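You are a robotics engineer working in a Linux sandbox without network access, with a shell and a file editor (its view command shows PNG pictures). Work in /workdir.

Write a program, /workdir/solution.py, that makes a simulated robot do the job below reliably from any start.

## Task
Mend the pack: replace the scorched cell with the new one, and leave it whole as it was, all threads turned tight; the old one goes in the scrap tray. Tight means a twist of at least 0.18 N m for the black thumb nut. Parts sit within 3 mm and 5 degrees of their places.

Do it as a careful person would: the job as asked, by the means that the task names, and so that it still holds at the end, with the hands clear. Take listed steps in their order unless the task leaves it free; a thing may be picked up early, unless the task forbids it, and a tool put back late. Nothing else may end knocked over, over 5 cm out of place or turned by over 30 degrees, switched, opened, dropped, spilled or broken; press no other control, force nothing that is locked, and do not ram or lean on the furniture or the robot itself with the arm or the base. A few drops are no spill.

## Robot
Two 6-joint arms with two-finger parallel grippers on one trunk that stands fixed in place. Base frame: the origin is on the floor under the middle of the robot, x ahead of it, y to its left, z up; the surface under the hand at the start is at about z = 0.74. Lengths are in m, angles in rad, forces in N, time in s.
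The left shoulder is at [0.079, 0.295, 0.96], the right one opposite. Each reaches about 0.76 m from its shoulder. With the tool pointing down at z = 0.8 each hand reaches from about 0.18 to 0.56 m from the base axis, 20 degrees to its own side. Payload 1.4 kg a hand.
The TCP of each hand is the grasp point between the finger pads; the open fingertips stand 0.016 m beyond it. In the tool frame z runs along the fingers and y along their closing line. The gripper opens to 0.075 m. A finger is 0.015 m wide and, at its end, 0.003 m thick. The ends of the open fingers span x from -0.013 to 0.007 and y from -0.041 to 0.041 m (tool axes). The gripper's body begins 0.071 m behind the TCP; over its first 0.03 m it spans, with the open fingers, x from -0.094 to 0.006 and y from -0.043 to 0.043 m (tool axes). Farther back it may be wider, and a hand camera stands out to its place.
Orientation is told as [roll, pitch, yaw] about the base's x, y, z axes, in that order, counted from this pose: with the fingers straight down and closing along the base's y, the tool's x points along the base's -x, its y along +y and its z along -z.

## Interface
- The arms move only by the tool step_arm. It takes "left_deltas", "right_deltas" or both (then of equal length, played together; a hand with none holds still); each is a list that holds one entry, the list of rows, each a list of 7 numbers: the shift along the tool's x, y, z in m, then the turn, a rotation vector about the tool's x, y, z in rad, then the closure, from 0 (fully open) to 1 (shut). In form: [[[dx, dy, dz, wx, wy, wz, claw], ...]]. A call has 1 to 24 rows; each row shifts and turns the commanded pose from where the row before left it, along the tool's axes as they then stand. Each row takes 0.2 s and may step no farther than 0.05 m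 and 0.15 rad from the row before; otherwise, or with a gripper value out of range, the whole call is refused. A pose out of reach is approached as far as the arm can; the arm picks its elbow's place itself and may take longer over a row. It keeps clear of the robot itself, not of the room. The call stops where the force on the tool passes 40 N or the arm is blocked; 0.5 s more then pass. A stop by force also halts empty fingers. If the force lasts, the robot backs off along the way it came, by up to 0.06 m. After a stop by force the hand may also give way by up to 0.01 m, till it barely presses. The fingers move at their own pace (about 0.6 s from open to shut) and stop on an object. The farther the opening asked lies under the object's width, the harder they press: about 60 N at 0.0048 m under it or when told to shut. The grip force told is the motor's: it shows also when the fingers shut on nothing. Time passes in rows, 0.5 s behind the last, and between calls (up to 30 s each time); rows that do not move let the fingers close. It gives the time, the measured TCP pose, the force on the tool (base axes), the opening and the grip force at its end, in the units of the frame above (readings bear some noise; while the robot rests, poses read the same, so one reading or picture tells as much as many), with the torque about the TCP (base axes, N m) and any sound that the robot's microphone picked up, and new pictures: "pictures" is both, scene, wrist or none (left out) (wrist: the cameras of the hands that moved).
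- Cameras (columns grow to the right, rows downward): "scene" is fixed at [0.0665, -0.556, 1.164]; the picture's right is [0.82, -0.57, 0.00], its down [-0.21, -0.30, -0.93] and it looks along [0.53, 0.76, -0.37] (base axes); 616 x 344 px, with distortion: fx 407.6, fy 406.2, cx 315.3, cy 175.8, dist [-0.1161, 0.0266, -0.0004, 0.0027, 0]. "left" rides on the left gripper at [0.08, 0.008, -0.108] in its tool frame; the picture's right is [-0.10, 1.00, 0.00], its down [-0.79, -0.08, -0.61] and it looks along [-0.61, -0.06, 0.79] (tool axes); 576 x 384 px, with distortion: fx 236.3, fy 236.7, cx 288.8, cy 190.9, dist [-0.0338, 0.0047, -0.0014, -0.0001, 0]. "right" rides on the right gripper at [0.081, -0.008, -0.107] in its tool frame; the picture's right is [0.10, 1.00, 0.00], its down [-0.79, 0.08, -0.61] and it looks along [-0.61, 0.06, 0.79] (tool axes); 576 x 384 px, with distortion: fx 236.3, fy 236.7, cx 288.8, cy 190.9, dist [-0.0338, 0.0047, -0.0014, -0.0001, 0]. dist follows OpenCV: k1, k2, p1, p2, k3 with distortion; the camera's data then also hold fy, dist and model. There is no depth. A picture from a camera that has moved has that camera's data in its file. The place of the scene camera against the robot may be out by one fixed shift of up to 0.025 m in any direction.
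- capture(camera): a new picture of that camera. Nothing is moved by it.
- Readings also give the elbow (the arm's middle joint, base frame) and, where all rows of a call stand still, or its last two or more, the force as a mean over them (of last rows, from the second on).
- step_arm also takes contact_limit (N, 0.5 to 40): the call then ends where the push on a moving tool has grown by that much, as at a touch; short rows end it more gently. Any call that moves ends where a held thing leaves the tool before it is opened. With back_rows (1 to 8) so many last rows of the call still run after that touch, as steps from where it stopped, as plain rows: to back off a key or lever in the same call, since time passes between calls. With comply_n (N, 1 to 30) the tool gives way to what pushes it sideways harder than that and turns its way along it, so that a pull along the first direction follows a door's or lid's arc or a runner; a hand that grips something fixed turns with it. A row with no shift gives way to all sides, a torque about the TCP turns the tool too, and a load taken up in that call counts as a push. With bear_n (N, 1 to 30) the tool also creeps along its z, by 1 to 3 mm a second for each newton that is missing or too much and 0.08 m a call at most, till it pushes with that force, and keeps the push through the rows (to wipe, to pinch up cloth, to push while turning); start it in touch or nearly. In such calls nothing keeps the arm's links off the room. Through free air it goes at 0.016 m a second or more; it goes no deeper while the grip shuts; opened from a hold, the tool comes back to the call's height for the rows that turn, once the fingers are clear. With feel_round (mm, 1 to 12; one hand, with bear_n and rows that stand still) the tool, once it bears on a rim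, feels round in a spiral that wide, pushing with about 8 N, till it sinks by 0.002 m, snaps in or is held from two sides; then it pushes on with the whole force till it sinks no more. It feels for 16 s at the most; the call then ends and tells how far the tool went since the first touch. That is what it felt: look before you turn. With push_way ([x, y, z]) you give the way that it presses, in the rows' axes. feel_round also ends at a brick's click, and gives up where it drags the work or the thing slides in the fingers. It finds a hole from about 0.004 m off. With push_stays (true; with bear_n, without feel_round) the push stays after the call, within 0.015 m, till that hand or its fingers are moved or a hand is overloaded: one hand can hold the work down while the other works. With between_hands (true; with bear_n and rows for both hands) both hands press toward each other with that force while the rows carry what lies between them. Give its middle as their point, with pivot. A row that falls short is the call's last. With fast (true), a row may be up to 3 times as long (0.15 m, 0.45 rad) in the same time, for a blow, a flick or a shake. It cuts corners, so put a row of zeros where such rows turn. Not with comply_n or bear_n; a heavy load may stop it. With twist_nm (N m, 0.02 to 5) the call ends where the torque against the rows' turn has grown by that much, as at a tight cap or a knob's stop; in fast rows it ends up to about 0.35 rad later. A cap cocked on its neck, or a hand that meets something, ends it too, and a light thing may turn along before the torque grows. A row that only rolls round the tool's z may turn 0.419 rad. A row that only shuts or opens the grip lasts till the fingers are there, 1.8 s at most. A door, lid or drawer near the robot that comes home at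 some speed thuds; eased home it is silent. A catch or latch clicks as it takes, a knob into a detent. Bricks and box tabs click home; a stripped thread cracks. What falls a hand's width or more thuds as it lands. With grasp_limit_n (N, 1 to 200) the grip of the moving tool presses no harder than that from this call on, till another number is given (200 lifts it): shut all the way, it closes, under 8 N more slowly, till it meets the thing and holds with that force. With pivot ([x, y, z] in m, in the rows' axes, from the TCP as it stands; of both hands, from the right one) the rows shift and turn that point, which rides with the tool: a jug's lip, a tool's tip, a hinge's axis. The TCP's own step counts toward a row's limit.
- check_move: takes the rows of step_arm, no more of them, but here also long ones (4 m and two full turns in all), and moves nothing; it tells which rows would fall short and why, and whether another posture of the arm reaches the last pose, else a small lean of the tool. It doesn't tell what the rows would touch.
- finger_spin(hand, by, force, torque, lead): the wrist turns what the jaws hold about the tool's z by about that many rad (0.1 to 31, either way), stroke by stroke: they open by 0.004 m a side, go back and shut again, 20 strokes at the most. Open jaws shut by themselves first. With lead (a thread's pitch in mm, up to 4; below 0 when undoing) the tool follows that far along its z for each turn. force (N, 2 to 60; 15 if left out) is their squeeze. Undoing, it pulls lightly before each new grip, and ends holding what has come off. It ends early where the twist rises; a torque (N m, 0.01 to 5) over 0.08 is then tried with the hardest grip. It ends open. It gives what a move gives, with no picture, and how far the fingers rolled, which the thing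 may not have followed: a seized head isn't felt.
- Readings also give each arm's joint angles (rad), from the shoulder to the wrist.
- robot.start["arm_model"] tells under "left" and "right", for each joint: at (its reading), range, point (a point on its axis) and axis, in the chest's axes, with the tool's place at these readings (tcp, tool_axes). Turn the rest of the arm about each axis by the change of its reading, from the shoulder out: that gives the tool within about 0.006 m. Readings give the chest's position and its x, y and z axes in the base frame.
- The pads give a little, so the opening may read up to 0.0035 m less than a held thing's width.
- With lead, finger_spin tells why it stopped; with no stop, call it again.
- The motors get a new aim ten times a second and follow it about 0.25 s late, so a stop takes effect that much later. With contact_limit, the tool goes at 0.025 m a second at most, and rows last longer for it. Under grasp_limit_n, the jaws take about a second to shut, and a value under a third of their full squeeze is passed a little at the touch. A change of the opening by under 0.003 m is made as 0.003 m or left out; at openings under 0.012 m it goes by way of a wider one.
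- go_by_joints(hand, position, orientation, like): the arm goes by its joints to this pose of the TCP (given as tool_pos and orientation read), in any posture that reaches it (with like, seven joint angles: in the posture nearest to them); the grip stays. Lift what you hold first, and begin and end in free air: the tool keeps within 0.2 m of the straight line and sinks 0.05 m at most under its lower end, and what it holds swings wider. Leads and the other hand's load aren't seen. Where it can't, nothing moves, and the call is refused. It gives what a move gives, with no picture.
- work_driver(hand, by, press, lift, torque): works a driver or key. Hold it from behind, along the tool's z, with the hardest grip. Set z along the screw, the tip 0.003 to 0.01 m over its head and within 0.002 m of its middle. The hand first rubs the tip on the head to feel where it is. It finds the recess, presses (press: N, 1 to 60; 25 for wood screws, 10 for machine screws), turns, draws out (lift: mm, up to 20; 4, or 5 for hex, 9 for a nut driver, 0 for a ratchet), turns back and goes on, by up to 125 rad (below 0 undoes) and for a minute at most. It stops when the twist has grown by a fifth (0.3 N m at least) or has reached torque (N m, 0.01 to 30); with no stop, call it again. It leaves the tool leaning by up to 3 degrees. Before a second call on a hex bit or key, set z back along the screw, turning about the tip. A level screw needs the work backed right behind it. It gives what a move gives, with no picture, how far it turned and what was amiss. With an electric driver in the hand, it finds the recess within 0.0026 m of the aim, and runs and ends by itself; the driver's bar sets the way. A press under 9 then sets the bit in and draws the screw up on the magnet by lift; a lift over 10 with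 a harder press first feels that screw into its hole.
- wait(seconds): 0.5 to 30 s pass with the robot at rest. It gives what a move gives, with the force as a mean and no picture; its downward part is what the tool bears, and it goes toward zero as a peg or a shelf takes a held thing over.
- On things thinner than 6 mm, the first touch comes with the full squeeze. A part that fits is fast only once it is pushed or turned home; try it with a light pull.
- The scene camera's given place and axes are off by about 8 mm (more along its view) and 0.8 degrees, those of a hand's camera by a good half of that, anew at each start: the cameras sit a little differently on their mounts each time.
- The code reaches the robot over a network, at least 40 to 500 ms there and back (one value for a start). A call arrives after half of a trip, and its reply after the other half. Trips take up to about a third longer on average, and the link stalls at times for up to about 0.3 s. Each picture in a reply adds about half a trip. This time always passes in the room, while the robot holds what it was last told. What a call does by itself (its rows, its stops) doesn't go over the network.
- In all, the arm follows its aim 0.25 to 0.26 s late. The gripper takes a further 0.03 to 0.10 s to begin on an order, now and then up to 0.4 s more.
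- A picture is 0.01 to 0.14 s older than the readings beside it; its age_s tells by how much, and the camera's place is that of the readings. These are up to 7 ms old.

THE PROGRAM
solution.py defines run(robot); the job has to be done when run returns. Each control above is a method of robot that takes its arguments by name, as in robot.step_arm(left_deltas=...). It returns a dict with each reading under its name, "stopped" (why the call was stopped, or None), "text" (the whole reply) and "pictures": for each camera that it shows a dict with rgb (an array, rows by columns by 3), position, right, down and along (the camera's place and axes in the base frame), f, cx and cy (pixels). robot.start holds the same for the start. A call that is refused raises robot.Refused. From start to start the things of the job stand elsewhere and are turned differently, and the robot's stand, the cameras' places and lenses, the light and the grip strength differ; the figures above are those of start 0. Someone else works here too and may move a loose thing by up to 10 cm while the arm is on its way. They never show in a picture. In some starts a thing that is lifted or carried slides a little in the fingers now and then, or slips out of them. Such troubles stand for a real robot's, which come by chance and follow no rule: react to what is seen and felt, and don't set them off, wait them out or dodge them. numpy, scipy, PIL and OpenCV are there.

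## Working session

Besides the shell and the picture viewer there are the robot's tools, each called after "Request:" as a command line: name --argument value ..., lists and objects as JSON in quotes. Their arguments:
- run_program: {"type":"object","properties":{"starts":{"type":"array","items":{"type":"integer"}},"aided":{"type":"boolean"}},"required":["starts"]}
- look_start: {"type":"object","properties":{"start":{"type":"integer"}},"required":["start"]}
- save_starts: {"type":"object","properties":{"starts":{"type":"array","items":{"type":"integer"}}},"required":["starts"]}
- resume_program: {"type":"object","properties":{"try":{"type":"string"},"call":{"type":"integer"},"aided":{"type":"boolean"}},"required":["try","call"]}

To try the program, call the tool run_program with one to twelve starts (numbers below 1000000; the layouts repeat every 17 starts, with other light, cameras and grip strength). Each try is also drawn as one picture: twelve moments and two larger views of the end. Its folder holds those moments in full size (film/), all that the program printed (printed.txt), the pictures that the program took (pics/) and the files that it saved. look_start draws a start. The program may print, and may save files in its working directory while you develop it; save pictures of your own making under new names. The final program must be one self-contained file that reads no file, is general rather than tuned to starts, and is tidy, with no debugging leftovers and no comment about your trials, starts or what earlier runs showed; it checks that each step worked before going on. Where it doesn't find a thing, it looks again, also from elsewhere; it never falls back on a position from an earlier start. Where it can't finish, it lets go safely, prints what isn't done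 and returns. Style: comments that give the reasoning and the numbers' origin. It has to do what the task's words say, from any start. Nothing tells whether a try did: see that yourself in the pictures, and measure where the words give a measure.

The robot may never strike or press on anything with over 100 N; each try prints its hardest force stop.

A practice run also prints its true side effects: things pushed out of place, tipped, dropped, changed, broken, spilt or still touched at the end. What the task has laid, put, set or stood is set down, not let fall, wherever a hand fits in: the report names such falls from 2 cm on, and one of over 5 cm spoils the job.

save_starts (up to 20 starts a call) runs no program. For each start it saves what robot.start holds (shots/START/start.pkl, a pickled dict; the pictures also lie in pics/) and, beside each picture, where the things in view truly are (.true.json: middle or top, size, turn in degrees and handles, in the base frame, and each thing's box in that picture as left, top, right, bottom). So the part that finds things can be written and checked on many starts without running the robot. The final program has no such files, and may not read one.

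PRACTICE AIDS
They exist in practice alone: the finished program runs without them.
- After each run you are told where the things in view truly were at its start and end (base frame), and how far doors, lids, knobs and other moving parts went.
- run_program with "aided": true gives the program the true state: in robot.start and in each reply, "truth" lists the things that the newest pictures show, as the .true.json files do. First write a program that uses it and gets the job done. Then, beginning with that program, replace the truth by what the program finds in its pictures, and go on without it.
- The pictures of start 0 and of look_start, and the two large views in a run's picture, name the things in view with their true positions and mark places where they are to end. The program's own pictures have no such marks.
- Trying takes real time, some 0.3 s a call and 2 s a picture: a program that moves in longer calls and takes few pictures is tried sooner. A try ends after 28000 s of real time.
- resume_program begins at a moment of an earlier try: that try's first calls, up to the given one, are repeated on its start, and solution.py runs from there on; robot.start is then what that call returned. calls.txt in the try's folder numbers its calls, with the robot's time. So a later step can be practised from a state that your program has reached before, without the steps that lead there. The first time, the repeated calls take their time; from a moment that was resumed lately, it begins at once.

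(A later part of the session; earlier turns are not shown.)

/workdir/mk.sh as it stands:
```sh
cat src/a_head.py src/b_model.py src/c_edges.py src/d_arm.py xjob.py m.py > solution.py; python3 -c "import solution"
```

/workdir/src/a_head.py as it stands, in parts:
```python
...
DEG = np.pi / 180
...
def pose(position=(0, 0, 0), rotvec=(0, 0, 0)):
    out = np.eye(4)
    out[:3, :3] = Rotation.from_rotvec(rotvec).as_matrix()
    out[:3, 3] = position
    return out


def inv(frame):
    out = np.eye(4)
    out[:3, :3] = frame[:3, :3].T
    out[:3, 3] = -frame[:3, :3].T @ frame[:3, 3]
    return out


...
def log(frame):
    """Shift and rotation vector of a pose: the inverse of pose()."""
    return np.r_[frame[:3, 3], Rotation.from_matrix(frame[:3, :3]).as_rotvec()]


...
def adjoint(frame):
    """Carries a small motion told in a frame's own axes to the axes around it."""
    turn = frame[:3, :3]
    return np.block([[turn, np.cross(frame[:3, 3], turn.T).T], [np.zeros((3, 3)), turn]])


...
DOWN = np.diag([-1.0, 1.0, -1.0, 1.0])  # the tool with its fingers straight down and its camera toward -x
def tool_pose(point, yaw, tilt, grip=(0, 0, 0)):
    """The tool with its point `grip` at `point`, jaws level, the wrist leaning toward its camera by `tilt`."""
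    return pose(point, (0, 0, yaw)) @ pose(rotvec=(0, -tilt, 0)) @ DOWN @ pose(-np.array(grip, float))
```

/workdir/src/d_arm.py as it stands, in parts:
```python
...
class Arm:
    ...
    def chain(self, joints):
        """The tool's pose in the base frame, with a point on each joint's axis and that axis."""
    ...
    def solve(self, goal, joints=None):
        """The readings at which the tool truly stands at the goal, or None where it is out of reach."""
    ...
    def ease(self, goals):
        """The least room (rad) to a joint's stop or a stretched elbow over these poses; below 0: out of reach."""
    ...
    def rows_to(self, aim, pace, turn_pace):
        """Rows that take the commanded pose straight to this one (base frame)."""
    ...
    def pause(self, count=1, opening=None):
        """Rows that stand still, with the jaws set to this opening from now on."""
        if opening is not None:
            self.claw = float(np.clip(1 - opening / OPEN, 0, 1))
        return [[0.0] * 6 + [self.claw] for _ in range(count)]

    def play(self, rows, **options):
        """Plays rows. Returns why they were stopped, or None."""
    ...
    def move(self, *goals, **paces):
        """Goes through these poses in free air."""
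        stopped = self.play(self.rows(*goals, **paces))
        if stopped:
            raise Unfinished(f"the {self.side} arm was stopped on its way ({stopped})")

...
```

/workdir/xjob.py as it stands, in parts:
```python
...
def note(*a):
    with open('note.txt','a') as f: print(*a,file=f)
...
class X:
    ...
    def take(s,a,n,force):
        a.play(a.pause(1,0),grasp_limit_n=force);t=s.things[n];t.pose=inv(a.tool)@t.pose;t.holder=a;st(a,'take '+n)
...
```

```bash
cd /workdir; cat src/d_arm.py; cat xjob.py; cat m.py
```

```text
# ---------------------------------------------------------------- the arms

class Unfinished(Exception):
    """A step that could not be made to work."""


JOINTS = [0, 1, 3, 4, 5, 6]  # the third of the seven readings is a dummy
OPEN = 0.075
# What lies between the motors' readings and the true pose of the tool, with its standard deviations:
# each joint's zero, its sag per N m, a shift of the tool, a shift of the bench frame, and each joint's play.
ZERO, SAG, TOOL, FRAME, PLAY = (slice(k, k + 6) for k in range(0, 30, 6))
PLAY_SIZE = np.array([0.12, 0.06, 0.06, 0.1, 0.15, 0.15]) * DEG
ERROR_SIZE = np.r_[np.array([1, 2, 2.5, 3.5, 2.5, 4]) * DEG, np.array([0, 0.15, 0.3, 0.7, 0.6, 0]) * DEG,
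                   [1.5 * MM] * 3, [0.4 * DEG] * 3, [5 * MM] * 3, np.array([0.7, 0.7, 2]) * DEG, PLAY_SIZE]


class Arm:
    """One arm. Its goals are true poses in the bench frame; a Kalman filter, fed by the hand camera's
    pictures of the pack, learns how they differ from what the motors read."""

    def __init__(self, robot, side):
        self.robot, self.side = robot, side
        model = robot.start["arm_model"][side]
        chest = np.array(robot.start["chest position"])
        self.rest, self.limits = np.array(model["at"])[JOINTS], np.array(model["range"])[JOINTS]
        self.points, self.axes = np.array(model["point"])[JOINTS] + chest, unit(model["axis"][:2] + model["axis"][3:])
        self.rest_pose = pose(model["tcp"] + chest, Rotation.from_matrix(np.transpose(model["tool_axes"])).as_rotvec())
        self.bench = pose((0, 0, 0.74))  # the bench frame in the base frame
        self.error, self.doubt = np.zeros(30), np.diag(ERROR_SIZE ** 2)
        self.joints = self.rest
        self.take(robot.start)
        self.aim = self.read  # the commanded pose, which the rows start from
        self.claw, self.squeeze = 1 - self.width / OPEN, None
        self.mount = inv(self.read) @ Picture(robot.start["pictures"][side]).read
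        self.held = None

    def chain(self, joints):
        """The tool's pose in the base frame, with a point on each joint's axis and that axis."""
        frame, points, axes = np.eye(4), [], []
        turns = Rotation.from_rotvec(self.axes * (joints - self.rest)[:, None]).as_matrix()
        for point, axis, turn in zip(self.points, self.axes, turns):
            points.append(apply(frame, point))
            axes.append(frame[:3, :3] @ axis)
            step = np.eye(4)
            step[:3, :3], step[:3, 3] = turn, point - turn @ point
            frame = frame @ step
        return frame @ self.rest_pose, np.array(points), np.array(axes)

    def true_pose(self, joints):
        """The tool's pose in the bench frame at these readings, and how it moves (own axes) with each error."""
        _, points, axes = self.chain(joints)
        # Rough masses of upper arm, forearm, wrist and hand: only the shape of the load matters.
        masses = ((1, points[1:3].mean(0), 1), (1, points[2:4].mean(0), 2), (0.6, points[4], 3), (0.8, points[5], 5))
        load = sum(mass * (np.cross(at - points, (0, 0, -9.8)) * axes).sum(1) * (np.arange(6) <= last)
                   for mass, at, last in masses)
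        error = self.error
        tool, points, axes = self.chain(joints + error[ZERO] + error[SAG] * load + error[PLAY])
        tool = tool @ exp(error[TOOL])
        per_joint = adjoint(inv(tool)) @ np.c_[np.cross(points, axes), axes].T
        tool = exp(error[FRAME]) @ inv(self.bench) @ tool
        return tool, np.hstack([per_joint, per_joint * load, np.eye(6), adjoint(inv(tool)), per_joint])

    def solve(self, goal, joints=None):
        """The readings at which the tool truly stands at the goal, or None where it is out of reach."""
        joints = (self.joints if joints is None else joints).copy()
        scale = np.array([1, 1, 1, 0.2, 0.2, 0.2])  # a radian counts like the hand's length
        for _ in range(30):
            tool, slopes = self.true_pose(joints)
            miss, slopes = scale * log(inv(tool) @ goal), scale[:, None] * slopes[:, ZERO]
            if np.linalg.norm(miss) < 5e-5:
                return joints
            step = np.linalg.solve(slopes.T @ slopes + 2e-5 * np.eye(6), slopes.T @ miss)
            joints = np.clip(joints + step * min(1, 0.5 / np.abs(step).max()), *self.limits.T)
        return None

    def ease(self, goals):
        """The least room (rad) to a joint's stop or a stretched elbow over these poses; below 0: out of reach."""
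        room, joints = np.inf, self.rest
        for goal in goals:
            joints = self.solve(goal, joints)
            if joints is None:
                return -1.0
            # The elbow counts half: nearly stretched, the arm follows its aim badly.
            room = min(room, (joints - self.limits[:, 0]).min(), (self.limits[:, 1] - joints).min(), joints[2] / 2 - 0.15)
        return room

    def take(self, reply):
        """Takes in a reply's readings."""
        self.reply = reply
        turn = Rotation.from_euler("xyz", reply[self.side + "_orientation"]).as_rotvec()
        self.read = pose(reply[self.side + "_tool_pos"], turn) @ DOWN
        self.width = reply[self.side + "_grip_width"]
        # The joints are told coarsely, the pose finely: one Newton step makes them agree.
        joints = np.array(reply[self.side + "_joint angles"])[JOINTS]
        tool, points, axes = self.chain(joints)
        slopes = adjoint(inv(tool)) @ np.c_[np.cross(points, axes), axes].T
        joints = joints + np.linalg.solve(slopes.T @ slopes + 1e-6 * np.eye(6), slopes.T @ log(inv(tool) @ self.read))
        # A joint's play is forgotten as it moves.
        kept = np.ones(30)
        kept[PLAY] = np.exp(-np.abs(joints - self.joints) / 0.03 - 0.05)
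        self.error = self.error * kept
        self.doubt = self.doubt * np.outer(kept, kept) + np.diag(ERROR_SIZE ** 2 * (1 - kept ** 2))
        self.joints = joints

    @property
    def tool(self):
        return self.true_pose(self.joints)[0]

    def view(self):
        """The bench frame as the camera is expected to see it, and how that moves with each error."""
        tool, slopes = self.true_pose(self.joints)
        return inv(tool @ self.mount), -adjoint(inv(self.mount)) @ slopes

    def learn(self, slopes, before, shift, after):
        """Kalman update from a fit that moved the view by `shift` and narrowed its spread from `before` to `after`."""
        gain = self.doubt @ slopes.T @ np.linalg.inv(before)
        self.error = self.error + gain @ shift
        self.doubt = self.doubt - gain @ (before - after) @ gain.T

    def hand(self, shapes):
        """The hand's parts in the camera's frame."""
        frame = inv(self.mount)
        return [(shapes[side], frame @ pose((0, side * self.width / 2, 0))) for side in (-1, 1)] + [(PALM, frame)]

    def rows_to(self, aim, pace, turn_pace):
        """Rows that take the commanded pose straight to this one (base frame)."""
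        start, change = self.aim, log(inv(self.aim) @ aim)
        count = int(max(1, np.ceil(np.linalg.norm(change[:3]) / pace), np.ceil(np.linalg.norm(change[3:]) / turn_pace)))
        rows = []
        for k in range(1, count + 1):
            before, self.aim = self.aim, start @ exp(change * k / count)
            rows.append(log(inv(before) @ self.aim).tolist() + [self.claw])
        return rows

    def rows(self, *goals, pace=0.035, turn_pace=0.14):
        """Rows through true poses in the bench frame."""
        rows, joints = [], self.joints
        aims = []
        for goal in goals:
            joints = self.solve(goal, joints)
            if joints is None:
                raise Unfinished(f"a pose is out of the {self.side} arm's reach")
            aims.append(self.chain(joints)[0])
        for aim in aims:
            rows += self.rows_to(aim, pace, turn_pace)
        return rows

    def pause(self, count=1, opening=None):
        """Rows that stand still, with the jaws set to this opening from now on."""
        if opening is not None:
            self.claw = float(np.clip(1 - opening / OPEN, 0, 1))
        return [[0.0] * 6 + [self.claw] for _ in range(count)]

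    def play(self, rows, **options):
        """Plays rows. Returns why they were stopped, or None."""
        while rows:
            self.take(self.robot.step_arm(**{self.side + "_deltas": [rows[:24]]}, **options))
            rows = rows[24:]
            if self.reply["stopped"]:
                break
        if self.reply["stopped"] or "bear_n" in options or "comply_n" in options:
            self.aim = self.read
        return self.reply["stopped"]

    def move(self, *goals, **paces):
        """Goes through these poses in free air."""
        stopped = self.play(self.rows(*goals, **paces))
        if stopped:
            raise Unfinished(f"the {self.side} arm was stopped on its way ({stopped})")

    def picture(self):
        """A picture with its readings, after a row at rest: a picture is up to 0.14 s older than they are."""
        self.play(self.pause(), pictures="wrist")
        return Picture(self.reply["pictures"][self.side])

    def find_fingers(self, picture):
        """Learns how the camera sits on its mount from the open fingers' outline against the mat."""
        parts = [(solids, self.mount @ frame) for solids, frame in self.hand(FINGERS)]
        fit = Fit(picture, inv(self.mount), spread((3, 3, 6), 0.3), parts, masks=[(BACKDROP, np.eye(4))])
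        if fit.quality[0] > 0.5:
            self.mount = inv(fit.view)
        return fit.quality[0] > 0.5

import pickle, os
np.set_printoptions(precision=2,suppress=True,linewidth=220)
U=np.array([MM]*3+[DEG]*3)
def note(*a):
    with open('note.txt','a') as f: print(*a,file=f)
def truth(r,names):
    return [(t['name'][-9:],t['centre'],t['yaw'],t['tilt']) for t in r.get('truth',[]) if any(n in t['name'] for n in names)]
def st(a,tag=''):
    r=a.reply;e=log(inv(a.aim)@a.read);R=a.aim[:3,:3]
    note(tag,'t',r.get('clock'),'tcp',a.tool[:3,3]*1e3,'lag',R@e[:3]*1e3,R@e[3:]/DEG,'F',r[a.side+'_force'],'T',r[a.side+'_torque'],'w',a.width,r[a.side+'_gripper_force'],r['stopped'] or '',[l for l in r['text'].split('\n') if not l.startswith(('left_','right_','chest','clock','left joints','right joints'))])
class X:
    def __init__(s,robot):
        s.robot=robot
        if 'arm_model' not in robot.start or 'left' not in robot.start.get('pictures',{}) or 'right' not in robot.start['pictures']:
            s0=pickle.load(open('/workdir/shots/1/start.pkl','rb'));robot.start['arm_model']=s0['arm_model'];robot.start['pictures']=s0['pictures']
        s.L=Arm(robot,'left');s.R=Arm(robot,'right')
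        b=([t for t in robot.start.get('truth',[]) if 'base' in t['name']]+[dict(centre=[0,0,0],yaw=0)])[0]
        for a in(s.L,s.R): a.bench=pose(b['centre'][:2]+[0.74],(0,0,(b['yaw']+90)*DEG))
        s.things={'bench':Thing(BENCH+FIXTURE+BASE,pose()),'cover':Thing(COVER,pose((0,0,.071)))}
        for k,y in enumerate((-60,-30,0,30,60)): s.things['c%d'%k]=Thing(cell(BROWN if y==-30 else GREEN),pose((0,y*MM,.012)))
        for k in(-1,1): s.things['n%d'%k]=Thing(NUT,pose((0,k*STUD_Y,.096)))
    def look(s,a,free={},tag=''):
        pic=a.picture();view,H=a.view();C=H@a.doubt@H.T+spread(0.15,0.03)
        fixed=[(t.solids,t.pose) for n,t in s.things.items() if n not in free and t.holder is None]
        fr=[(s.things[n].solids,inv(a.mount)@s.things[n].pose if s.things[n].holder else s.things[n].pose,sp,s.things[n].holder is not None) for n,sp in free.items()]
        f=Fit(pic,view,C,fixed,fr,a.hand(FINGER_MASKS))
        if f.quality[0]>0.4: a.learn(H,C,f.shift[:6],f.spread[:6,:6])
        for n,p in zip(free,f.poses): s.things[n].pose=a.mount@p if s.things[n].holder else p
        note('look',tag,f.quality,f.count,'shift',adjoint(a.mount)@f.shift[:6]/U,[(n,log(a.tool@s.things[n].pose if s.things[n].holder else s.things[n].pose)/U) for n in free])
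        return f
    def begin(s):
        L,R=s.L,s.R
        R.play(R.rows_to(pose((0.22,-0.3,1.0))@DOWN,.04,.14))
        L.play(L.rows_to(pose((0.28,0.25,0.99))@DOWN,.04,.14)+L.rows_to(tool_pose((0.25,0.25,0.86),0,-15*DEG),.04,.14))
        note(L.find_fingers(L.picture()))
        for p,y,t in (((-.14,0,.2),0,5),((-.06,0.02,.19),-20,20),((-.02,0.08,.17),-80,20),((-.02,0.06,.17),10,35)):
            L.move(tool_pose(p,y*DEG,t*DEG));s.look(L)
    def save(s,name):
        s.L.play(s.L.pause())
        d={'arms':{a.side:{k:v for k,v in a.__dict__.items() if k not in('robot','reply')} for a in(s.L,s.R)},'things':{n:(t.pose,t.holder and t.holder.side) for n,t in s.things.items()}}
        pickle.dump(d,open(name+'.pkl','wb'));note('SAVED',name,'clock',s.L.reply['clock'])
    def load(s,f):
        d=pickle.load(open(f,'rb'))
        for a in(s.L,s.R): a.__dict__.update(d['arms'][a.side]);a.reply=s.robot.start
        for n,(p,h) in d['things'].items():
            if n in s.things: s.things[n].pose=p;s.things[n].holder={'left':s.L,'right':s.R,None:None}[h]
    def take(s,a,n,force):
        a.play(a.pause(1,0),grasp_limit_n=force);t=s.things[n];t.pose=inv(a.tool)@t.pose;t.holder=a;st(a,'take '+n)
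    def drop(s,a,n,opening):
        t=s.things[n];t.pose=a.tool@t.pose;t.holder=None;a.play(a.pause(1,opening));st(a,'drop '+n)
    def unscrew(s,k,tilt):
        L=s.L;y=k*STUD_Y;nm='n%d'%k;n=s.things[nm]
        at=lambda z,yaw:tool_pose((0,y,z),yaw,tilt,GRIP)
        ok=[a for a in range(-120,100,5) if L.ease([at(.118,a*DEG)])>0.12];note(ok[0],ok[-1])
        y0,y1=max(ok[0],-105)*DEG,min(ok[-1],65)*DEG
        L.move(at(.14,y0));s.look(L);L.play(L.pause(1,.044))
        L.move(at(.1085,y0));s.look(L)
        rise=0;ys=np.linspace(y0,y1,11);N=int(np.ceil(6.4*2*np.pi/(y1-y0)))
        for i in range(N):
            z=.1085+min(.006,i*(y1-y0)/2/np.pi*1e-3)
            L.play(L.pause(4,0)+L.rows(*[at(z+.0004*i/10,yy) for i,yy in enumerate(ys[1:])],turn_pace=.4)+L.pause(1),grasp_limit_n=40 if i==0 else 15,fast=True)
            L.play(L.pause(2,.044)+L.rows(*[at(z,yy) for yy in (ys[::-1][1:] if i<N-1 else ys[::-1][1:6])],turn_pace=.4),fast=True)
        s.look(L,{nm:spread((.3,.3,4),(.3,.3,0))});note(truth(L.reply,['nut']))
        s.take(L,nm,15)
        L.play(L.rows(at(.135,ys[5]),pace=.005),contact_limit=8);st(L,'lifted')
        s.look(L,{nm:spread(1.5,(4,4,0))});note(truth(L.reply,['nut','base']))
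        return ys[5]
GRIP=np.array([1,0,10])*MM
def run(robot):
    s=X(robot);s.begin();L=s.L
    for k,tilt,spot in ((1,25,(-.12,-.03)),(-1,33,(-.12,-.09))):
        yaw=s.unscrew(k,tilt*DEG);t=s.things['n%d'%k]
        g=lambda z:tool_pose((*spot,z),-20*DEG,tilt*DEG,t.pose[:3,3])
        L.move(g(.13),g(.02));s.look(L,{'n%d'%k:spread(.5,(1,1,0))})
        L.move(g(-.002),pace=.006);st(L,'down');s.drop(L,'n%d'%k,.045);L.move(pose((0,0,.14))@L.tool);s.look(L);note(truth(L.reply,['nut']))
    s.save('nuts_off')
    for p,y,t in (((-.03,0.08,.14),-20,25),((-.0,-0.06,.14),-60,35)):
        L.move(tool_pose(p,y*DEG,t*DEG));s.look(L)
    L.play(L.pause(1,.075))
    at=lambda x,y,z:tool_pose((x,y,z),-90*DEG,25*DEG,GRIP)
    L.move(at(0,0,.135));s.look(L,{'cover':spread((1,1,.3),(.2,.2,.5))});L.move(at(0,0,.084));s.look(L)
    s.take(L,'cover',25)
    L.play(L.rows(at(0,0,.135),pace=.005),contact_limit=12);st(L,'lifted')
    s.look(L,{'cover':spread(1.5,2)});note(truth(L.reply,['cover','base','bar']))
    t=s.things['cover'];g=lambda z:pose((-.19,-.02,z))@inv(t.pose)
    L.move(g(.125),g(.02));s.look(L,{'cover':spread(1.5,2)})
    L.move(g(-.002),pace=.006);st(L,'down');s.drop(L,'cover',.075);L.move(pose((0,0,.14))@L.tool);s.look(L)
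    s.save('cover_off')
    for p,y,t in (((-.06,0,.14),0,10),((-.09,0,.10),0,25),((-.02,0.06,.135),20,25),((-.02,-0.04,.135),-30,30),((0,0.1,.14),-90,15),((0,0,.135),-90,25),((0,-.05,.135),-75,25),((-.01,0.09,.135),-30,5)):
        L.move(tool_pose(p,y*DEG,t*DEG));s.look(L)
    note(L.reply['truth'])
```

```bash
cd /workdir; ls runs; cat runs/008_start1/note.txt | cut -c1-400; cut -c1-170 runs/008_start1/calls.txt | tail -70; ls runs/008_start1 runs/008_start1/film
```

```text
003_start1
004_start0
004_start1
004_start11
004_start4
005_start1
006_start1
007_start1
008_start1
True
look  [0.74] [306.] shift [-0.55  4.27  2.5   0.8   3.39  2.24] []
look  [0.81] [521.] shift [ 0.03  0.42 -1.18 -0.08 -0.4   0.14] []
look  [0.79] [341.] shift [-0.38  0.29 -1.67  0.02 -0.14  0.09] []
look  [0.83] [497.] shift [-0.55 -1.12  0.15 -0.08  0.11  0.06] []
-115 85
look  [0.75] [339.] shift [-0.56 -0.29  0.04 -0.04 -0.09 -0.06] []
look  [0.84] [362.] shift [-0.44 -0.02  0.21 -0.05  0.01 -0.03] []
look  [0.79 1.  ] [625.  51.] shift [ 0.12  0.8  -0.21  0.08 -0.04 -0.05] [('n1', array([ -0.  ,  87.19, 101.86,  -0.04,  -0.06,   0.  ]))]
[('thumb nut', [0.49, 0.188, 0.85], 125.0, 0), ('thumb nut', [0.49, 0.013, 0.844], -90.0, 0)]
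take n1 t 149.3 tcp [ -5.22  88.9  120.63] lag [-2.01  1.53 -3.18] [-0.21  0.34  0.19] F [3.9, -0.4, -0.3] T [0.0, 0.05, -0.04] w 0.027 15.9  []
lifted t 151.1 tcp [ -5.18  89.97 139.87] lag [-2.11  1.77 -4.56] [-0.07  0.45  0.3 ] F [-0.9, -0.4, -3.5] T [-0.04, -0.04, 0.0] w 0.027 15.6  []
look  [0.82 0.23] [621.   5.] shift [ 0.18  0.56  0.2  -0.07 -0.04 -0.04] [('n1', array([  0.07,  87.57, 121.19,   0.05,   0.28,   0.1 ]))]
[('thumb nut', [0.49, 0.188, 0.869], 123.0, 0), ('thumb nut', [0.49, 0.013, 0.844], -90.0, 0), ('pack base', [0.49, 0.1, 0.797], -90.0, 0)]
look  [0.77 0.91] [359.  21.] shift [-1.42  0.54 -0.91  0.1  -0.19 -0.09] [('n1', array([-123.99,  -27.37,   18.45,   -0.27,   -0.21,   -0.05]))]
down t 158.0 tcp [-129.    -26.04   18.01] lag [-3.73  2.02  1.46] [-0.    0.7   0.07] F [-2.8, 0.7, 11.2] T [0.12, -0.01, 0.05] w 0.027 15.2  []
drop n1 t 159.2 tcp [-131.37  -32.24   18.32] lag [-6.13 -4.18  1.86] [-1.67  1.26 -0.24] F [-3.4, -3.2, 13.7] T [0.36, -0.06, 0.1] w 0.0447 0.2  []
look  [0.77] [557.] shift [-0.42 -1.17 -1.05  0.37 -0.18  0.14] []
[('thumb nut', [0.366, 0.073, 0.748], 123.0, 0), ('thumb nut', [0.49, 0.013, 0.844], -90.0, 0)]
-110 40
look  [0.68] [151.] shift [-1.21  0.78 -1.87 -0.31 -0.03 -0.01] []
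look  [0.67] [136.] shift [-0.11  0.59 -0.54 -0.09 -0.    0.  ] []
look  [0.63 0.  ] [412.   0.] shift [-0.68 -0.21  0.07 -0.01 -0.06  0.19] [('n-1', array([ -0., -87.,  96.,   0.,   0.,  -0.]))]
[('thumb nut', [0.366, 0.073, 0.748], 123.0, 0), ('thumb nut', [0.426, -0.193, 0.754], 97.0, 90)]
take n-1 t 309.9 tcp [ -4.53 -83.42 120.23] lag [-0.32  0.65 -2.85] [-0.22  0.35 -0.09] F [2.2, -2.0, 0.6] T [0.02, 0.03, 0.01] w 0.0047 19.7  []
lifted t 311.8 tcp [ -9.33 -79.59 133.59] lag [ -5.83   5.09 -10.29] [1.   1.66 0.15] F [1.0, 0.3, -5.8] T [-0.06, 0.02, 0.03] w 0.0047 19.5  []
look  [0.29 0.  ] [174.   0.] shift [-2.99  0.79 -0.75 -0.11 -0.54 -0.14] [('n-1', array([ -5.2 , -82.55, 109.21,   1.25,   1.15,   0.09]))]
[('thumb nut', [0.366, 0.073, 0.748], 123.0, 0), ('thumb nut', [0.426, -0.193, 0.754], 97.0, 90), ('pack base', [0.488, 0.103, 0.803], -90.0, 4)]
27 75.7 s step_arm
28 79.1 s step_arm
29 84.1 s step_arm
30 87.5 s step_arm
31 92.3 s step_arm
32 95.7 s step_arm
33 100.9 s step_arm
34 104.4 s step_arm
35 109.4 s step_arm
36 112.8 s step_arm
37 117.8 s step_arm
38 121.2 s step_arm
39 126.2 s step_arm
40 129.7 s step_arm
41 134.7 s step_arm
42 138.2 s step_arm
43 143.2 s step_arm
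44 145.8 s step_arm
45 146.8 s step_arm
46 149.3 s step_arm
47 151.1 s step_arm
48 152.1 s step_arm
49 155.0 s step_arm
50 156.1 s step_arm
51 158.0 s step_arm
52 159.2 s step_arm
53 161.0 s step_arm
54 162.0 s step_arm
55 165.5 s step_arm
56 166.5 s step_arm
57 167.7 s step_arm
58 168.7 s step_arm
59 169.7 s step_arm
60 174.5 s step_arm
61 178.0 s step_arm
62 183.1 s step_arm
63 186.5 s step_arm
64 191.5 s step_arm
65 194.9 s step_arm
66 199.9 s step_arm
67 203.3 s step_arm
68 208.3 s step_arm
69 211.7 s step_arm
70 216.8 s step_arm
71 220.2 s step_arm
72 225.2 s step_arm
73 228.6 s step_arm
74 233.4 s step_arm
75 236.8 s step_arm
76 241.8 s step_arm
77 245.2 s step_arm
78 250.2 s step_arm
79 253.7 s step_arm
80 258.7 s step_arm
81 262.3 s step_arm
82 267.3 s step_arm
83 270.7 s step_arm
84 275.7 s step_arm
85 279.1 s step_arm
86 284.1 s step_arm
87 287.6 s step_arm
88 292.6 s step_arm
89 296.0 s step_arm
90 302.2 s step_arm
91 304.6 s step_arm
92 305.6 s step_arm
93 309.9 s step_arm
94 311.8 s step_arm
95 312.8 s step_arm
96 314.8 s step_arm
runs/008_start1:
calls.txt
film
film.png
note.txt
pics
printed.txt
solution.py

runs/008_start1/film:
00_0s.png
01_19s.png
02_42s.png
03_67s.png
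04_92s.png
05_118s.png
06_135s.png
07_159s.png
08_191s.png
09_229s.png
10_276s.png
11_315s.png
```

```bash
cd /workdir; cat > m.py <<'EOF'
def ik(a,aim,q):
    q=q.copy()
    for _ in range(20):
        tool,points,axes=a.chain(q)
        S=adjoint(inv(tool))@np.c_[np.cross(points,axes),axes].T
        q=q+np.linalg.solve(S.T@S+1e-8*np.eye(6),S.T@log(inv(tool)@aim))
    return q
def run(robot):
    s=X(robot);L=s.L;R=s.R;rec=[]
    R.play(R.rows_to(pose((0.22,-0.3,1.0))@DOWN,.04,.14))
    def lg(tag):
        q=ik(L,L.aim,L.joints);rec.append((tag,q,L.joints.copy(),L.reply['left_force'],L.reply['left_torque']));note(tag,L.reply['clock'],'q',L.joints/DEG,'lag',(L.joints-q)/DEG,L.reply['left_force'])
    rng=np.random.default_rng(0)
    for i in range(14):
        for k in range(50):
            g=tool_pose(rng.uniform((-.15,-.1,.2),(.03,.2,.26)),rng.uniform(-100,40)*DEG,rng.uniform(10,35)*DEG)
            if L.ease([g])>.1: break
        L.move(g);lg('big')
        if i<3: L.play(L.pause(3));lg('wait')
        if i in(3,8):
            q0=ik(L,L.aim,L.joints)
            for d in (.1,.2,.3,.4,.6,.8,1.0,.9,.8,.7,.6,.4,.2,0,-.2,-.4,-.6):
                L.play(L.rows_to(L.chain(q0+d*DEG)[0],.03,.1));lg('step %g'%d)
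        if i in(5,10,12):
            q0=ik(L,L.aim,L.joints);rows=[]
            for d in (1,-.8,.6,-.45,.3,-.2,.1,0): rows+=L.rows_to(L.chain(q0+d*DEG)[0],.05,.15)+(L.pause(1) if i==12 else [])
            L.play(rows);lg('dither')
    pickle.dump(rec,open('rec.pkl','wb'))
EOF
sh mk.sh
```

```text
(no output)
```

Request:
run_program --starts '[1,3]' --aided true

```text
start 1: the program ran to its end; ended at 81 s after 55 calls; force stops 0; side effects: none; picture: runs/009_start1/film.png
truly, at the start (base frame, m): green cell middle [0.49, 0.16, 0.784], turned -90.0 degrees; green cell middle [0.49, 0.13, 0.784], turned -90.0 degrees; green cell middle [0.49, 0.1, 0.784], turned -90.0 degrees; new cell middle [0.45, 0.266, 0.772], turned 69.0 degrees; green cell middle [0.49, 0.04, 0.784], turned -90.0 degrees; pack cover middle [0.49, 0.1, 0.824], turned -90.0 degrees; black thumb nut middle [0.49, 0.187, 0.844], turned -90.0 degrees; black thumb nut middle [0.49, 0.013, 0.844], turned -90.0 degrees; scorched cell middle [0.49, 0.07, 0.784], turned -90.0 degrees; scrap top [0.49, -0.17, 0.744], turned -90.0 degrees; scrap tray middle [0.49, -0.17, 0.757], turned -90.0 degrees; five-cell pack base middle [0.49, 0.1, 0.797], turned -90.0 degrees
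truly, at the end (base frame, m): green cell middle [0.49, 0.16, 0.784], turned -90.0 degrees; green cell middle [0.49, 0.13, 0.784], turned -90.0 degrees; green cell middle [0.49, 0.1, 0.784], turned -90.0 degrees; new cell middle [0.45, 0.266, 0.772], turned 69.0 degrees; green cell middle [0.49, 0.04, 0.784], turned -90.0 degrees; pack cover middle [0.49, 0.1, 0.824], turned -90.0 degrees; black thumb nut middle [0.49, 0.187, 0.844], turned -90.0 degrees; black thumb nut middle [0.49, 0.013, 0.844], turned -90.0 degrees; scorched cell middle [0.49, 0.07, 0.784], turned -90.0 degrees; scrap top [0.49, -0.17, 0.744], turned -90.0 degrees; five-cell pack base middle [0.49, 0.1, 0.797], turned -90.0 degrees; leaflet middle [0.749, 0.065, 0.873], turned -82.0 degrees; scrap tray middle [0.49, -0.17, 0.757], turned -90.0 degrees

start 3: the program ran to its end; ended at 68 s after 55 calls; force stops 0; side effects: none; picture: runs/009_start3/film.png
truly, at the start (base frame, m): green cell middle [0.54, 0.16, 0.784], turned -90.0 degrees; green cell middle [0.54, 0.13, 0.784], turned -90.0 degrees; green cell middle [0.54, 0.1, 0.784], turned -90.0 degrees; new cell middle [0.599, 0.287, 0.772], turned 34.0 degrees; green cell middle [0.54, 0.04, 0.784], turned -90.0 degrees; pack cover middle [0.54, 0.1, 0.824], turned -90.0 degrees; black thumb nut middle [0.54, 0.187, 0.844], turned -90.0 degrees; black thumb nut middle [0.54, 0.013, 0.844], turned -90.0 degrees; scorched cell middle [0.54, 0.07, 0.784], turned -90.0 degrees; scrap top [0.54, -0.17, 0.744], turned -90.0 degrees; scrap tray middle [0.54, -0.17, 0.757], turned -90.0 degrees; five-cell pack base middle [0.54, 0.1, 0.797], turned -90.0 degrees
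truly, at the end (base frame, m): green cell middle [0.54, 0.16, 0.784], turned -90.0 degrees; green cell middle [0.54, 0.13, 0.784], turned -90.0 degrees; green cell middle [0.54, 0.1, 0.784], turned -90.0 degrees; new cell middle [0.599, 0.287, 0.772], turned 34.0 degrees; green cell middle [0.54, 0.04, 0.784], turned -90.0 degrees; pack cover middle [0.54, 0.1, 0.824], turned -90.0 degrees; black thumb nut middle [0.54, 0.187, 0.844], turned -90.0 degrees; black thumb nut middle [0.54, 0.013, 0.844], turned -90.0 degrees; scorched cell middle [0.54, 0.07, 0.784], turned -90.0 degrees; scrap top [0.54, -0.17, 0.744], turned -90.0 degrees; five-cell pack base middle [0.54, 0.1, 0.797], turned -90.0 degrees; leaflet middle [0.759, 0.082, 0.873], turned -96.0 degrees; scrap tray middle [0.54, -0.17, 0.757], turned -90.0 degrees
```

```bash
cd /workdir; cat runs/009_start1/note.txt; grep -v step runs/009_start3/note.txt
```

```text
big 5.6 q [ 23.3   34.99  67.51  68.39  61.21 -71.9 ] lag [-0.11 -0.43  0.55 -0.22  0.29  0.05] [-0.7, -1.7, 0.1]
wait 7.0 q [ 23.35  35.04  67.55  68.33  61.2  -71.87] lag [-0.05 -0.38  0.59 -0.27  0.28  0.08] [-3.2, 0.8, -0.5]
big 9.8 q [13.59 20.75 82.97 43.61 84.18 -9.  ] lag [-0.08  0.05  0.33 -0.09 -0.22 -0.43] [3.0, -2.0, 0.2]
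wait 11.3 q [13.65 20.75 83.   43.58 84.21 -8.95] lag [-0.02  0.05  0.36 -0.12 -0.19 -0.38] [2.5, 0.3, 0.2]
big 13.1 q [  4.98   3.19 102.21  61.41  73.98 -51.05] lag [-0.02 -0.13 -0.01 -0.33  0.29  0.16] [4.4, -0.7, 1.4]
wait 14.5 q [  4.92   3.01 102.52  61.34  73.94 -51.23] lag [-0.08 -0.31  0.29 -0.4   0.25 -0.02] [2.7, 0.2, 0.7]
big 16.7 q [ 45.14  13.69  89.66  55.2  104.25  32.68] lag [-0.25 -0.13  0.18 -0.48 -0.34 -0.6 ] [-2.8, 4.1, -1.5]
step 0.1 17.7 q [ 45.25  13.9   89.48  55.47 104.28  33.  ] lag [-0.25 -0.03 -0.1  -0.31 -0.42 -0.37] [0.7, 0.5, 0.5]
step 0.2 18.7 q [ 45.24  13.99  89.69  55.64 104.24  33.11] lag [-0.36 -0.03  0.01 -0.24 -0.55 -0.37] [-1.4, 2.0, -0.5]
step 0.3 19.7 q [ 45.67  14.07  89.59  55.75 104.68  33.15] lag [-0.03 -0.06 -0.19 -0.23 -0.21 -0.42] [0.2, 0.0, 1.3]
step 0.4 20.8 q [ 45.75  14.03  90.02  55.72 104.69  33.42] lag [-0.05 -0.2   0.14 -0.36 -0.3  -0.25] [1.1, 0.1, 1.7]
step 0.6 21.8 q [ 45.88  14.48  89.89  56.34 104.83  33.77] lag [-0.12  0.05 -0.19  0.06 -0.36 -0.1 ] [0.1, 0.1, -0.3]
step 0.8 22.8 q [ 46.22  14.44  90.54  56.25 105.17  33.74] lag [ 0.02 -0.18  0.26 -0.23 -0.22 -0.34] [2.5, -1.9, 0.9]
step 1 23.8 q [ 46.17  14.54  90.71  56.4  105.14  33.9 ] lag [-0.22 -0.29  0.23 -0.28 -0.45 -0.37] [0.0, -0.5, 0.6]
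step 0.9 24.9 q [ 46.18  14.74  90.4   56.53 105.18  34.02] lag [-0.12  0.01  0.02 -0.05 -0.31 -0.16] [-2.0, 2.3, -0.7]
step 0.8 25.9 q [ 46.33  14.76  90.1   56.7  105.42  34.03] lag [ 0.13  0.13 -0.18  0.21  0.02 -0.05] [2.2, -2.1, 1.1]
step 0.7 26.9 q [ 46.01  14.61  90.3   56.49 105.2   33.91] lag [-0.09  0.08  0.12  0.11 -0.1  -0.07] [-0.2, 0.2, -0.5]
step 0.6 27.8 q [ 45.87  14.65  89.94  56.53 105.19  33.87] lag [-0.13  0.22 -0.14  0.25 -0.   -0.01] [0.4, -0.8, 0.1]
step 0.4 28.8 q [ 45.74  14.19  90.13  55.99 105.17  33.81] lag [-0.06 -0.04  0.25 -0.09  0.17  0.13] [1.0, -2.9, 0.6]
step 0.2 29.8 q [ 45.57  14.1   89.79  55.82 104.93  33.4 ] lag [-0.03  0.08  0.11 -0.06  0.13 -0.07] [-1.4, 1.6, -1.6]
step 0 30.9 q [ 45.49  14.12  89.53  55.84 105.    33.59] lag [0.09 0.29 0.05 0.15 0.41 0.31] [-0.6, -0.4, -2.0]
step -0.2 31.9 q [ 45.35  13.71  89.43  55.45 104.74  33.23] lag [ 0.15  0.08  0.15 -0.03  0.34  0.15] [0.8, -2.8, 1.3]
step -0.4 32.9 q [ 45.14  13.65  89.06  55.31 104.61  33.05] lag [ 0.14  0.22 -0.02  0.02  0.42  0.17] [-1.1, 1.7, -1.8]
step -0.6 33.9 q [ 45.01  13.25  89.1   54.97 104.5   32.75] lag [ 0.21  0.02  0.22 -0.12  0.51  0.07] [2.8, -3.2, 1.3]
big 36.3 q [-0.11  2.13 99.59 51.9  88.52 -3.44] lag [ 0.16 -0.13  0.35 -0.4   0.42  0.42] [-3.3, -0.4, -2.0]
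big 38.4 q [25.77 27.93 76.93 54.12 99.8  24.57] lag [-0.09  0.19 -0.52  0.18 -0.43 -0.41] [-5.0, 2.6, -2.2]
dither 40.8 q [ 25.84  27.88  77.04  54.05 100.2   24.74] lag [-0.02  0.14 -0.41  0.11 -0.03 -0.24] [-4.9, 2.3, -0.2]
big 42.5 q [ 26.2   17.51  80.32  71.57 105.54  55.05] lag [-0.07  0.25 -0.39  0.12 -0.27 -0.51] [3.5, -2.0, 1.2]
big 45.6 q [ 27.13  28.51  69.24  63.98  82.14 -23.94] lag [-0.   -0.08 -0.13 -0.07  0.54  0.29] [-1.5, 1.1, -0.9]
big 47.5 q [ 22.99  49.71  33.83  82.48  62.89 -61.85] lag [ 0.19  0.63 -1.99  1.31  0.66  0.14] [-4.1, 0.5, -1.9]
step 0.1 48.5 q [ 22.99  49.34  35.24  81.81  62.91 -61.82] lag [ 0.08  0.16 -0.68  0.55  0.58  0.06] [4.1, -2.2, 2.4]
step 0.2 49.5 q [ 23.01  49.51  35.42  81.63  62.9  -61.83] lag [ 0.    0.23 -0.6   0.26  0.47 -0.05] [-4.2, 1.3, -1.8]
step 0.3 50.5 q [ 23.09  49.49  35.8   81.51  62.91 -61.77] lag [-0.01  0.11 -0.32  0.05  0.38 -0.09] [-6.9, 2.4, -2.5]
step 0.4 51.5 q [ 23.16  49.2   36.97  81.02  62.85 -61.83] lag [-0.04 -0.28  0.75 -0.55  0.22 -0.25] [1.2, 0.2, 0.0]
step 0.6 52.5 q [ 23.3   49.32  36.9   81.34  62.87 -61.77] lag [-0.1  -0.36  0.48 -0.43  0.04 -0.39] [2.7, -0.7, 1.1]
step 0.8 53.5 q [ 23.47  49.48  37.44  81.5   62.89 -61.71] lag [-0.14 -0.4   0.82 -0.47 -0.14 -0.53] [5.1, -1.9, 1.2]
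step 1 54.5 q [ 23.7   49.93  37.01  82.05  63.1  -61.35] lag [-0.1  -0.15  0.19 -0.11 -0.13 -0.37] [-6.8, 2.8, -1.4]
step 0.9 55.6 q [ 23.58  50.3   36.19  82.43  63.08 -61.32] lag [-0.12  0.32 -0.53  0.36 -0.05 -0.24] [-4.1, 1.2, -1.3]
step 0.8 56.6 q [ 23.54  50.44  35.42  82.82  63.13 -61.25] lag [-0.06  0.56 -1.2   0.85  0.1  -0.07] [-3.0, 1.3, -1.0]
step 0.7 57.6 q [ 23.39  50.43  35.47  82.57  62.98 -61.3 ] lag [-0.11  0.65 -1.05  0.7   0.05 -0.01] [-2.5, 0.0, -1.2]
step 0.6 58.6 q [ 23.51  49.61  36.9   81.49  63.02 -61.34] lag [ 0.1  -0.07  0.48 -0.27  0.19  0.04] [4.6, -1.8, 1.3]
step 0.4 59.6 q [ 23.23  49.76  35.87  81.83  62.91 -61.34] lag [ 0.03  0.27 -0.35  0.26  0.28  0.24] [7.8, -2.8, 2.2]
step 0.2 60.6 q [ 23.03  49.43  36.    81.52  62.84 -61.88] lag [ 0.03  0.14 -0.02  0.15  0.41 -0.1 ] [-2.6, 0.6, -0.7]
step 0 61.7 q [ 22.78  49.23  35.96  81.26  62.49 -61.88] lag [-0.02  0.15  0.14  0.1   0.26  0.1 ] [-4.0, 0.6, -2.6]
step -0.2 62.7 q [ 22.63  49.39  34.97  81.66  62.5  -62.36] lag [ 0.02  0.51 -0.65  0.7   0.47 -0.18] [4.0, -1.8, 1.2]
step -0.4 63.7 q [ 22.48  49.65  33.78  82.01  62.18 -62.36] lag [ 0.08  0.97 -1.63  1.25  0.35  0.02] [-3.7, 1.0, -1.1]
step -0.6 64.7 q [ 22.43  48.77  34.78  80.81  62.29 -62.22] lag [ 0.23  0.28 -0.44  0.24  0.66  0.36] [-3.0, 0.2, -2.0]
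big 66.5 q [ 29.27  16.    83.64  71.29  82.68 -38.06] lag [-0.05 -0.24  0.43 -0.36 -0.33 -0.21] [4.1, -1.5, 1.5]
big 68.8 q [34.49 28.18 76.77 58.2  94.27 14.73] lag [-0.07 -0.27  0.53 -0.26 -0.42 -0.38] [0.0, 0.1, 2.0]
dither 71.3 q [34.61 28.42 76.2  58.28 94.9  15.15] lag [ 0.05 -0.04 -0.04 -0.17  0.21  0.04] [-4.8, 3.9, -1.0]
big 73.5 q [  5.32  17.8   87.04  57.11 103.7   36.28] lag [ 0.04 -0.06  0.22 -0.34 -0.21 -0.44] [-4.2, 0.7, -2.1]
big 75.0 q [ 20.09  16.3   80.83  69.2  106.68  50.77] lag [-0.08 -0.09  0.11 -0.35 -0.35 -0.24] [-0.9, 0.2, -1.3]
dither 79.0 q [ 20.11  16.6   80.24  69.96 107.11  51.13] lag [-0.06  0.21 -0.49  0.41  0.08  0.12] [-2.6, 0.5, -1.6]
big 80.4 q [ 20.93  30.33  67.73  64.18 100.68  29.59] lag [-0.09 -0.53  0.93 -0.5   0.34  0.18] [-4.4, 2.1, -2.2]
big 5.4 q [ 21.17  51.56  38.92  81.53  60.78 -74.17] lag [ 0.13 -0.36  0.57 -0.49  0.21  0.45] [-6.5, 1.5, -1.8]
wait 6.5 q [ 21.16  51.53  38.76  81.51  60.83 -74.22] lag [ 0.12 -0.39  0.41 -0.51  0.26  0.39] [-6.8, 1.2, -2.1]
big 9.2 q [ 12.1   32.89  64.37  49.87  83.04 -10.17] lag [-0.08 -0.04 -0.2   0.19 -0.53 -0.34] [-6.5, 1.3, -2.1]
wait 10.4 q [12.11 32.81 64.89 49.66 83.11 -9.99] lag [-0.06 -0.12  0.32 -0.02 -0.47 -0.16] [0.7, 0.7, 0.1]
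big 12.0 q [  4.29  14.08  89.58  63.53  73.84 -51.37] lag [ 0.01 -0.19  0.13 -0.23  0.3   0.57] [4.9, 0.2, 1.0]
wait 13.2 q [  4.27  14.06  89.63  63.51  73.83 -51.38] lag [-0.   -0.22  0.18 -0.26  0.3   0.56] [3.7, 0.9, 1.2]
big 15.3 q [ 40.63  21.25  79.62  56.51 102.59  28.45] lag [ 0.35 -0.66  0.72 -0.53 -0.12  0.05] [-3.7, 3.8, -2.8]
big 30.9 q [-0.36 12.77 87.14 53.56 88.15 -3.8 ] lag [-0.11 -0.49  0.5  -0.34  0.05  0.03] [-3.7, 0.2, -2.7]
big 32.7 q [23.24 39.39 58.59 60.17 98.87 22.38] lag [ 0.05 -0.33  0.07 -0.3  -0.39 -0.08] [-5.9, 3.2, -1.9]
dither 34.9 q [23.12 39.35 58.95 60.12 99.06 22.52] lag [-0.08 -0.36  0.42 -0.35 -0.2   0.06] [-6.0, 2.2, -2.3]
big 36.3 q [ 23.17  28.46  65.08  74.91 104.93  51.94] lag [-0.01  0.16 -0.06 -0.22 -0.28 -0.48] [1.5, -1.3, 0.8]
big 39.1 q [ 24.24  42.41  46.73  72.98  80.9  -26.87] lag [-0.08 -0.14  0.02 -0.19  0.17  0.06] [-6.7, 2.9, -2.8]
big 40.3 q [ 25.43  26.96  68.54  76.02  82.   -41.61] lag [-0.38 -0.26  0.66 -0.43 -0.47 -0.27] [4.7, -2.2, 0.9]
big 55.6 q [31.   38.87 59.49 64.43 93.4  11.38] lag [-0.04 -0.79  1.05 -0.37 -0.26 -0.36] [-5.4, 4.2, -2.2]
big 57.7 q [  4.66  29.44  70.2   62.04 103.33  35.56] lag [-0.   -0.29  0.29 -0.31 -0.39 -0.56] [-4.9, 1.3, -2.5]
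dither 59.9 q [  4.72  29.65  70.08  62.12 103.56  36.14] lag [ 0.06 -0.08  0.17 -0.23 -0.16  0.01] [-1.8, 0.4, 0.1]
big 61.0 q [ 17.84  27.61  65.59  72.42 105.9   48.21] lag [ 0.08 -0.35  1.04 -1.05 -0.55 -0.37] [2.7, -2.5, 1.9]
big 62.2 q [ 18.94  45.63  42.56  73.26 100.2   27.97] lag [ 0.08 -0.5   1.15 -1.19  0.53  0.64] [-7.2, 3.1, -3.2]
dither 66.0 q [18.94 45.46 42.54 73.51 99.69 27.34] lag [ 0.08 -0.66  1.13 -0.94  0.03  0.01] [-5.9, 2.1, -1.9]
big 67.6 q [  3.94  30.23  79.16  38.71 103.4   21.19] lag [ 0.02 -0.07  0.63 -0.48 -0.36  0.32] [7.5, -0.3, 0.5]
```

```bash
cd /workdir; cat > m.py <<'EOF'
def run(robot):
    s=X(robot);L=s.L;R=s.R
    R.play(R.rows_to(pose((0.22,-0.3,1.0))@DOWN,.04,.14))
    def lg(tag):
        e=log(inv(L.aim)@L.read);Rm=L.aim[:3,:3]
        note(tag,L.reply['clock'],'lag',Rm@e[:3]*1e3,Rm@e[3:]/DEG,L.reply['left_force'])
    for g in (tool_pose((0,-.087,.2),-30*DEG,33*DEG),tool_pose((0,.087,.2),-30*DEG,25*DEG)):
        L.move(g);lg('big')
        for i in range(4): L.take(robot.wait(seconds=.5));lg('wait')
        for i in range(7): L.play(L.pause(1));lg('still')
        for i in range(2): L.play(L.pause(12));lg('still12')
        for i in range(2): L.take(robot.wait(seconds=3));lg('wait3')
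        for i in range(6): L.play(L.rows_to(pose((0,0,-.001))@L.aim,.01,.1));lg('down1')
        for i in range(4): L.play(L.rows_to(pose((0,0,-.005))@L.aim,.001,.1));lg('down5x1')
        for i in range(4): L.play(L.rows_to(pose((0,0,-.005))@L.aim,.001,.1),contact_limit=10);lg('down5x1 cl')
        for i in range(6): L.play(L.rows_to(pose((0.0005,0,0))@L.aim,.001,.1));lg('x.5')
EOF
sh mk.sh
```

```text
(no output)
```

Request:
run_program --starts '[1]' --aided true

```text
start 1: the program ran to its end; ended at 117 s after 73 calls; force stops 0; side effects: none; picture: runs/010_start1/film.png
truly, at the start (base frame, m): green cell middle [0.49, 0.16, 0.784], turned -90.0 degrees; green cell middle [0.49, 0.13, 0.784], turned -90.0 degrees; green cell middle [0.49, 0.1, 0.784], turned -90.0 degrees; new cell middle [0.45, 0.266, 0.772], turned 69.0 degrees; green cell middle [0.49, 0.04, 0.784], turned -90.0 degrees; pack cover middle [0.49, 0.1, 0.824], turned -90.0 degrees; black thumb nut middle [0.49, 0.187, 0.844], turned -90.0 degrees; black thumb nut middle [0.49, 0.013, 0.844], turned -90.0 degrees; scorched cell middle [0.49, 0.07, 0.784], turned -90.0 degrees; scrap top [0.49, -0.17, 0.744], turned -90.0 degrees; scrap tray middle [0.49, -0.17, 0.757], turned -90.0 degrees; five-cell pack base middle [0.49, 0.1, 0.797], turned -90.0 degrees
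truly, at the end (base frame, m): green cell middle [0.49, 0.16, 0.784], turned -90.0 degrees; green cell middle [0.49, 0.13, 0.784], turned -90.0 degrees; green cell middle [0.49, 0.1, 0.784], turned -90.0 degrees; new cell middle [0.45, 0.266, 0.772], turned 69.0 degrees; green cell middle [0.49, 0.04, 0.784], turned -90.0 degrees; pack cover middle [0.49, 0.1, 0.824], turned -90.0 degrees; black thumb nut middle [0.49, 0.187, 0.844], turned -90.0 degrees; black thumb nut middle [0.49, 0.013, 0.844], turned -90.0 degrees; scorched cell middle [0.49, 0.07, 0.784], turned -90.0 degrees; scrap top [0.49, -0.17, 0.744], turned -90.0 degrees; five-cell pack base middle [0.49, 0.1, 0.797], turned -90.0 degrees; leaflet middle [0.749, 0.065, 0.873], turned -82.0 degrees; scrap tray middle [0.49, -0.17, 0.757], turned -90.0 degrees
```

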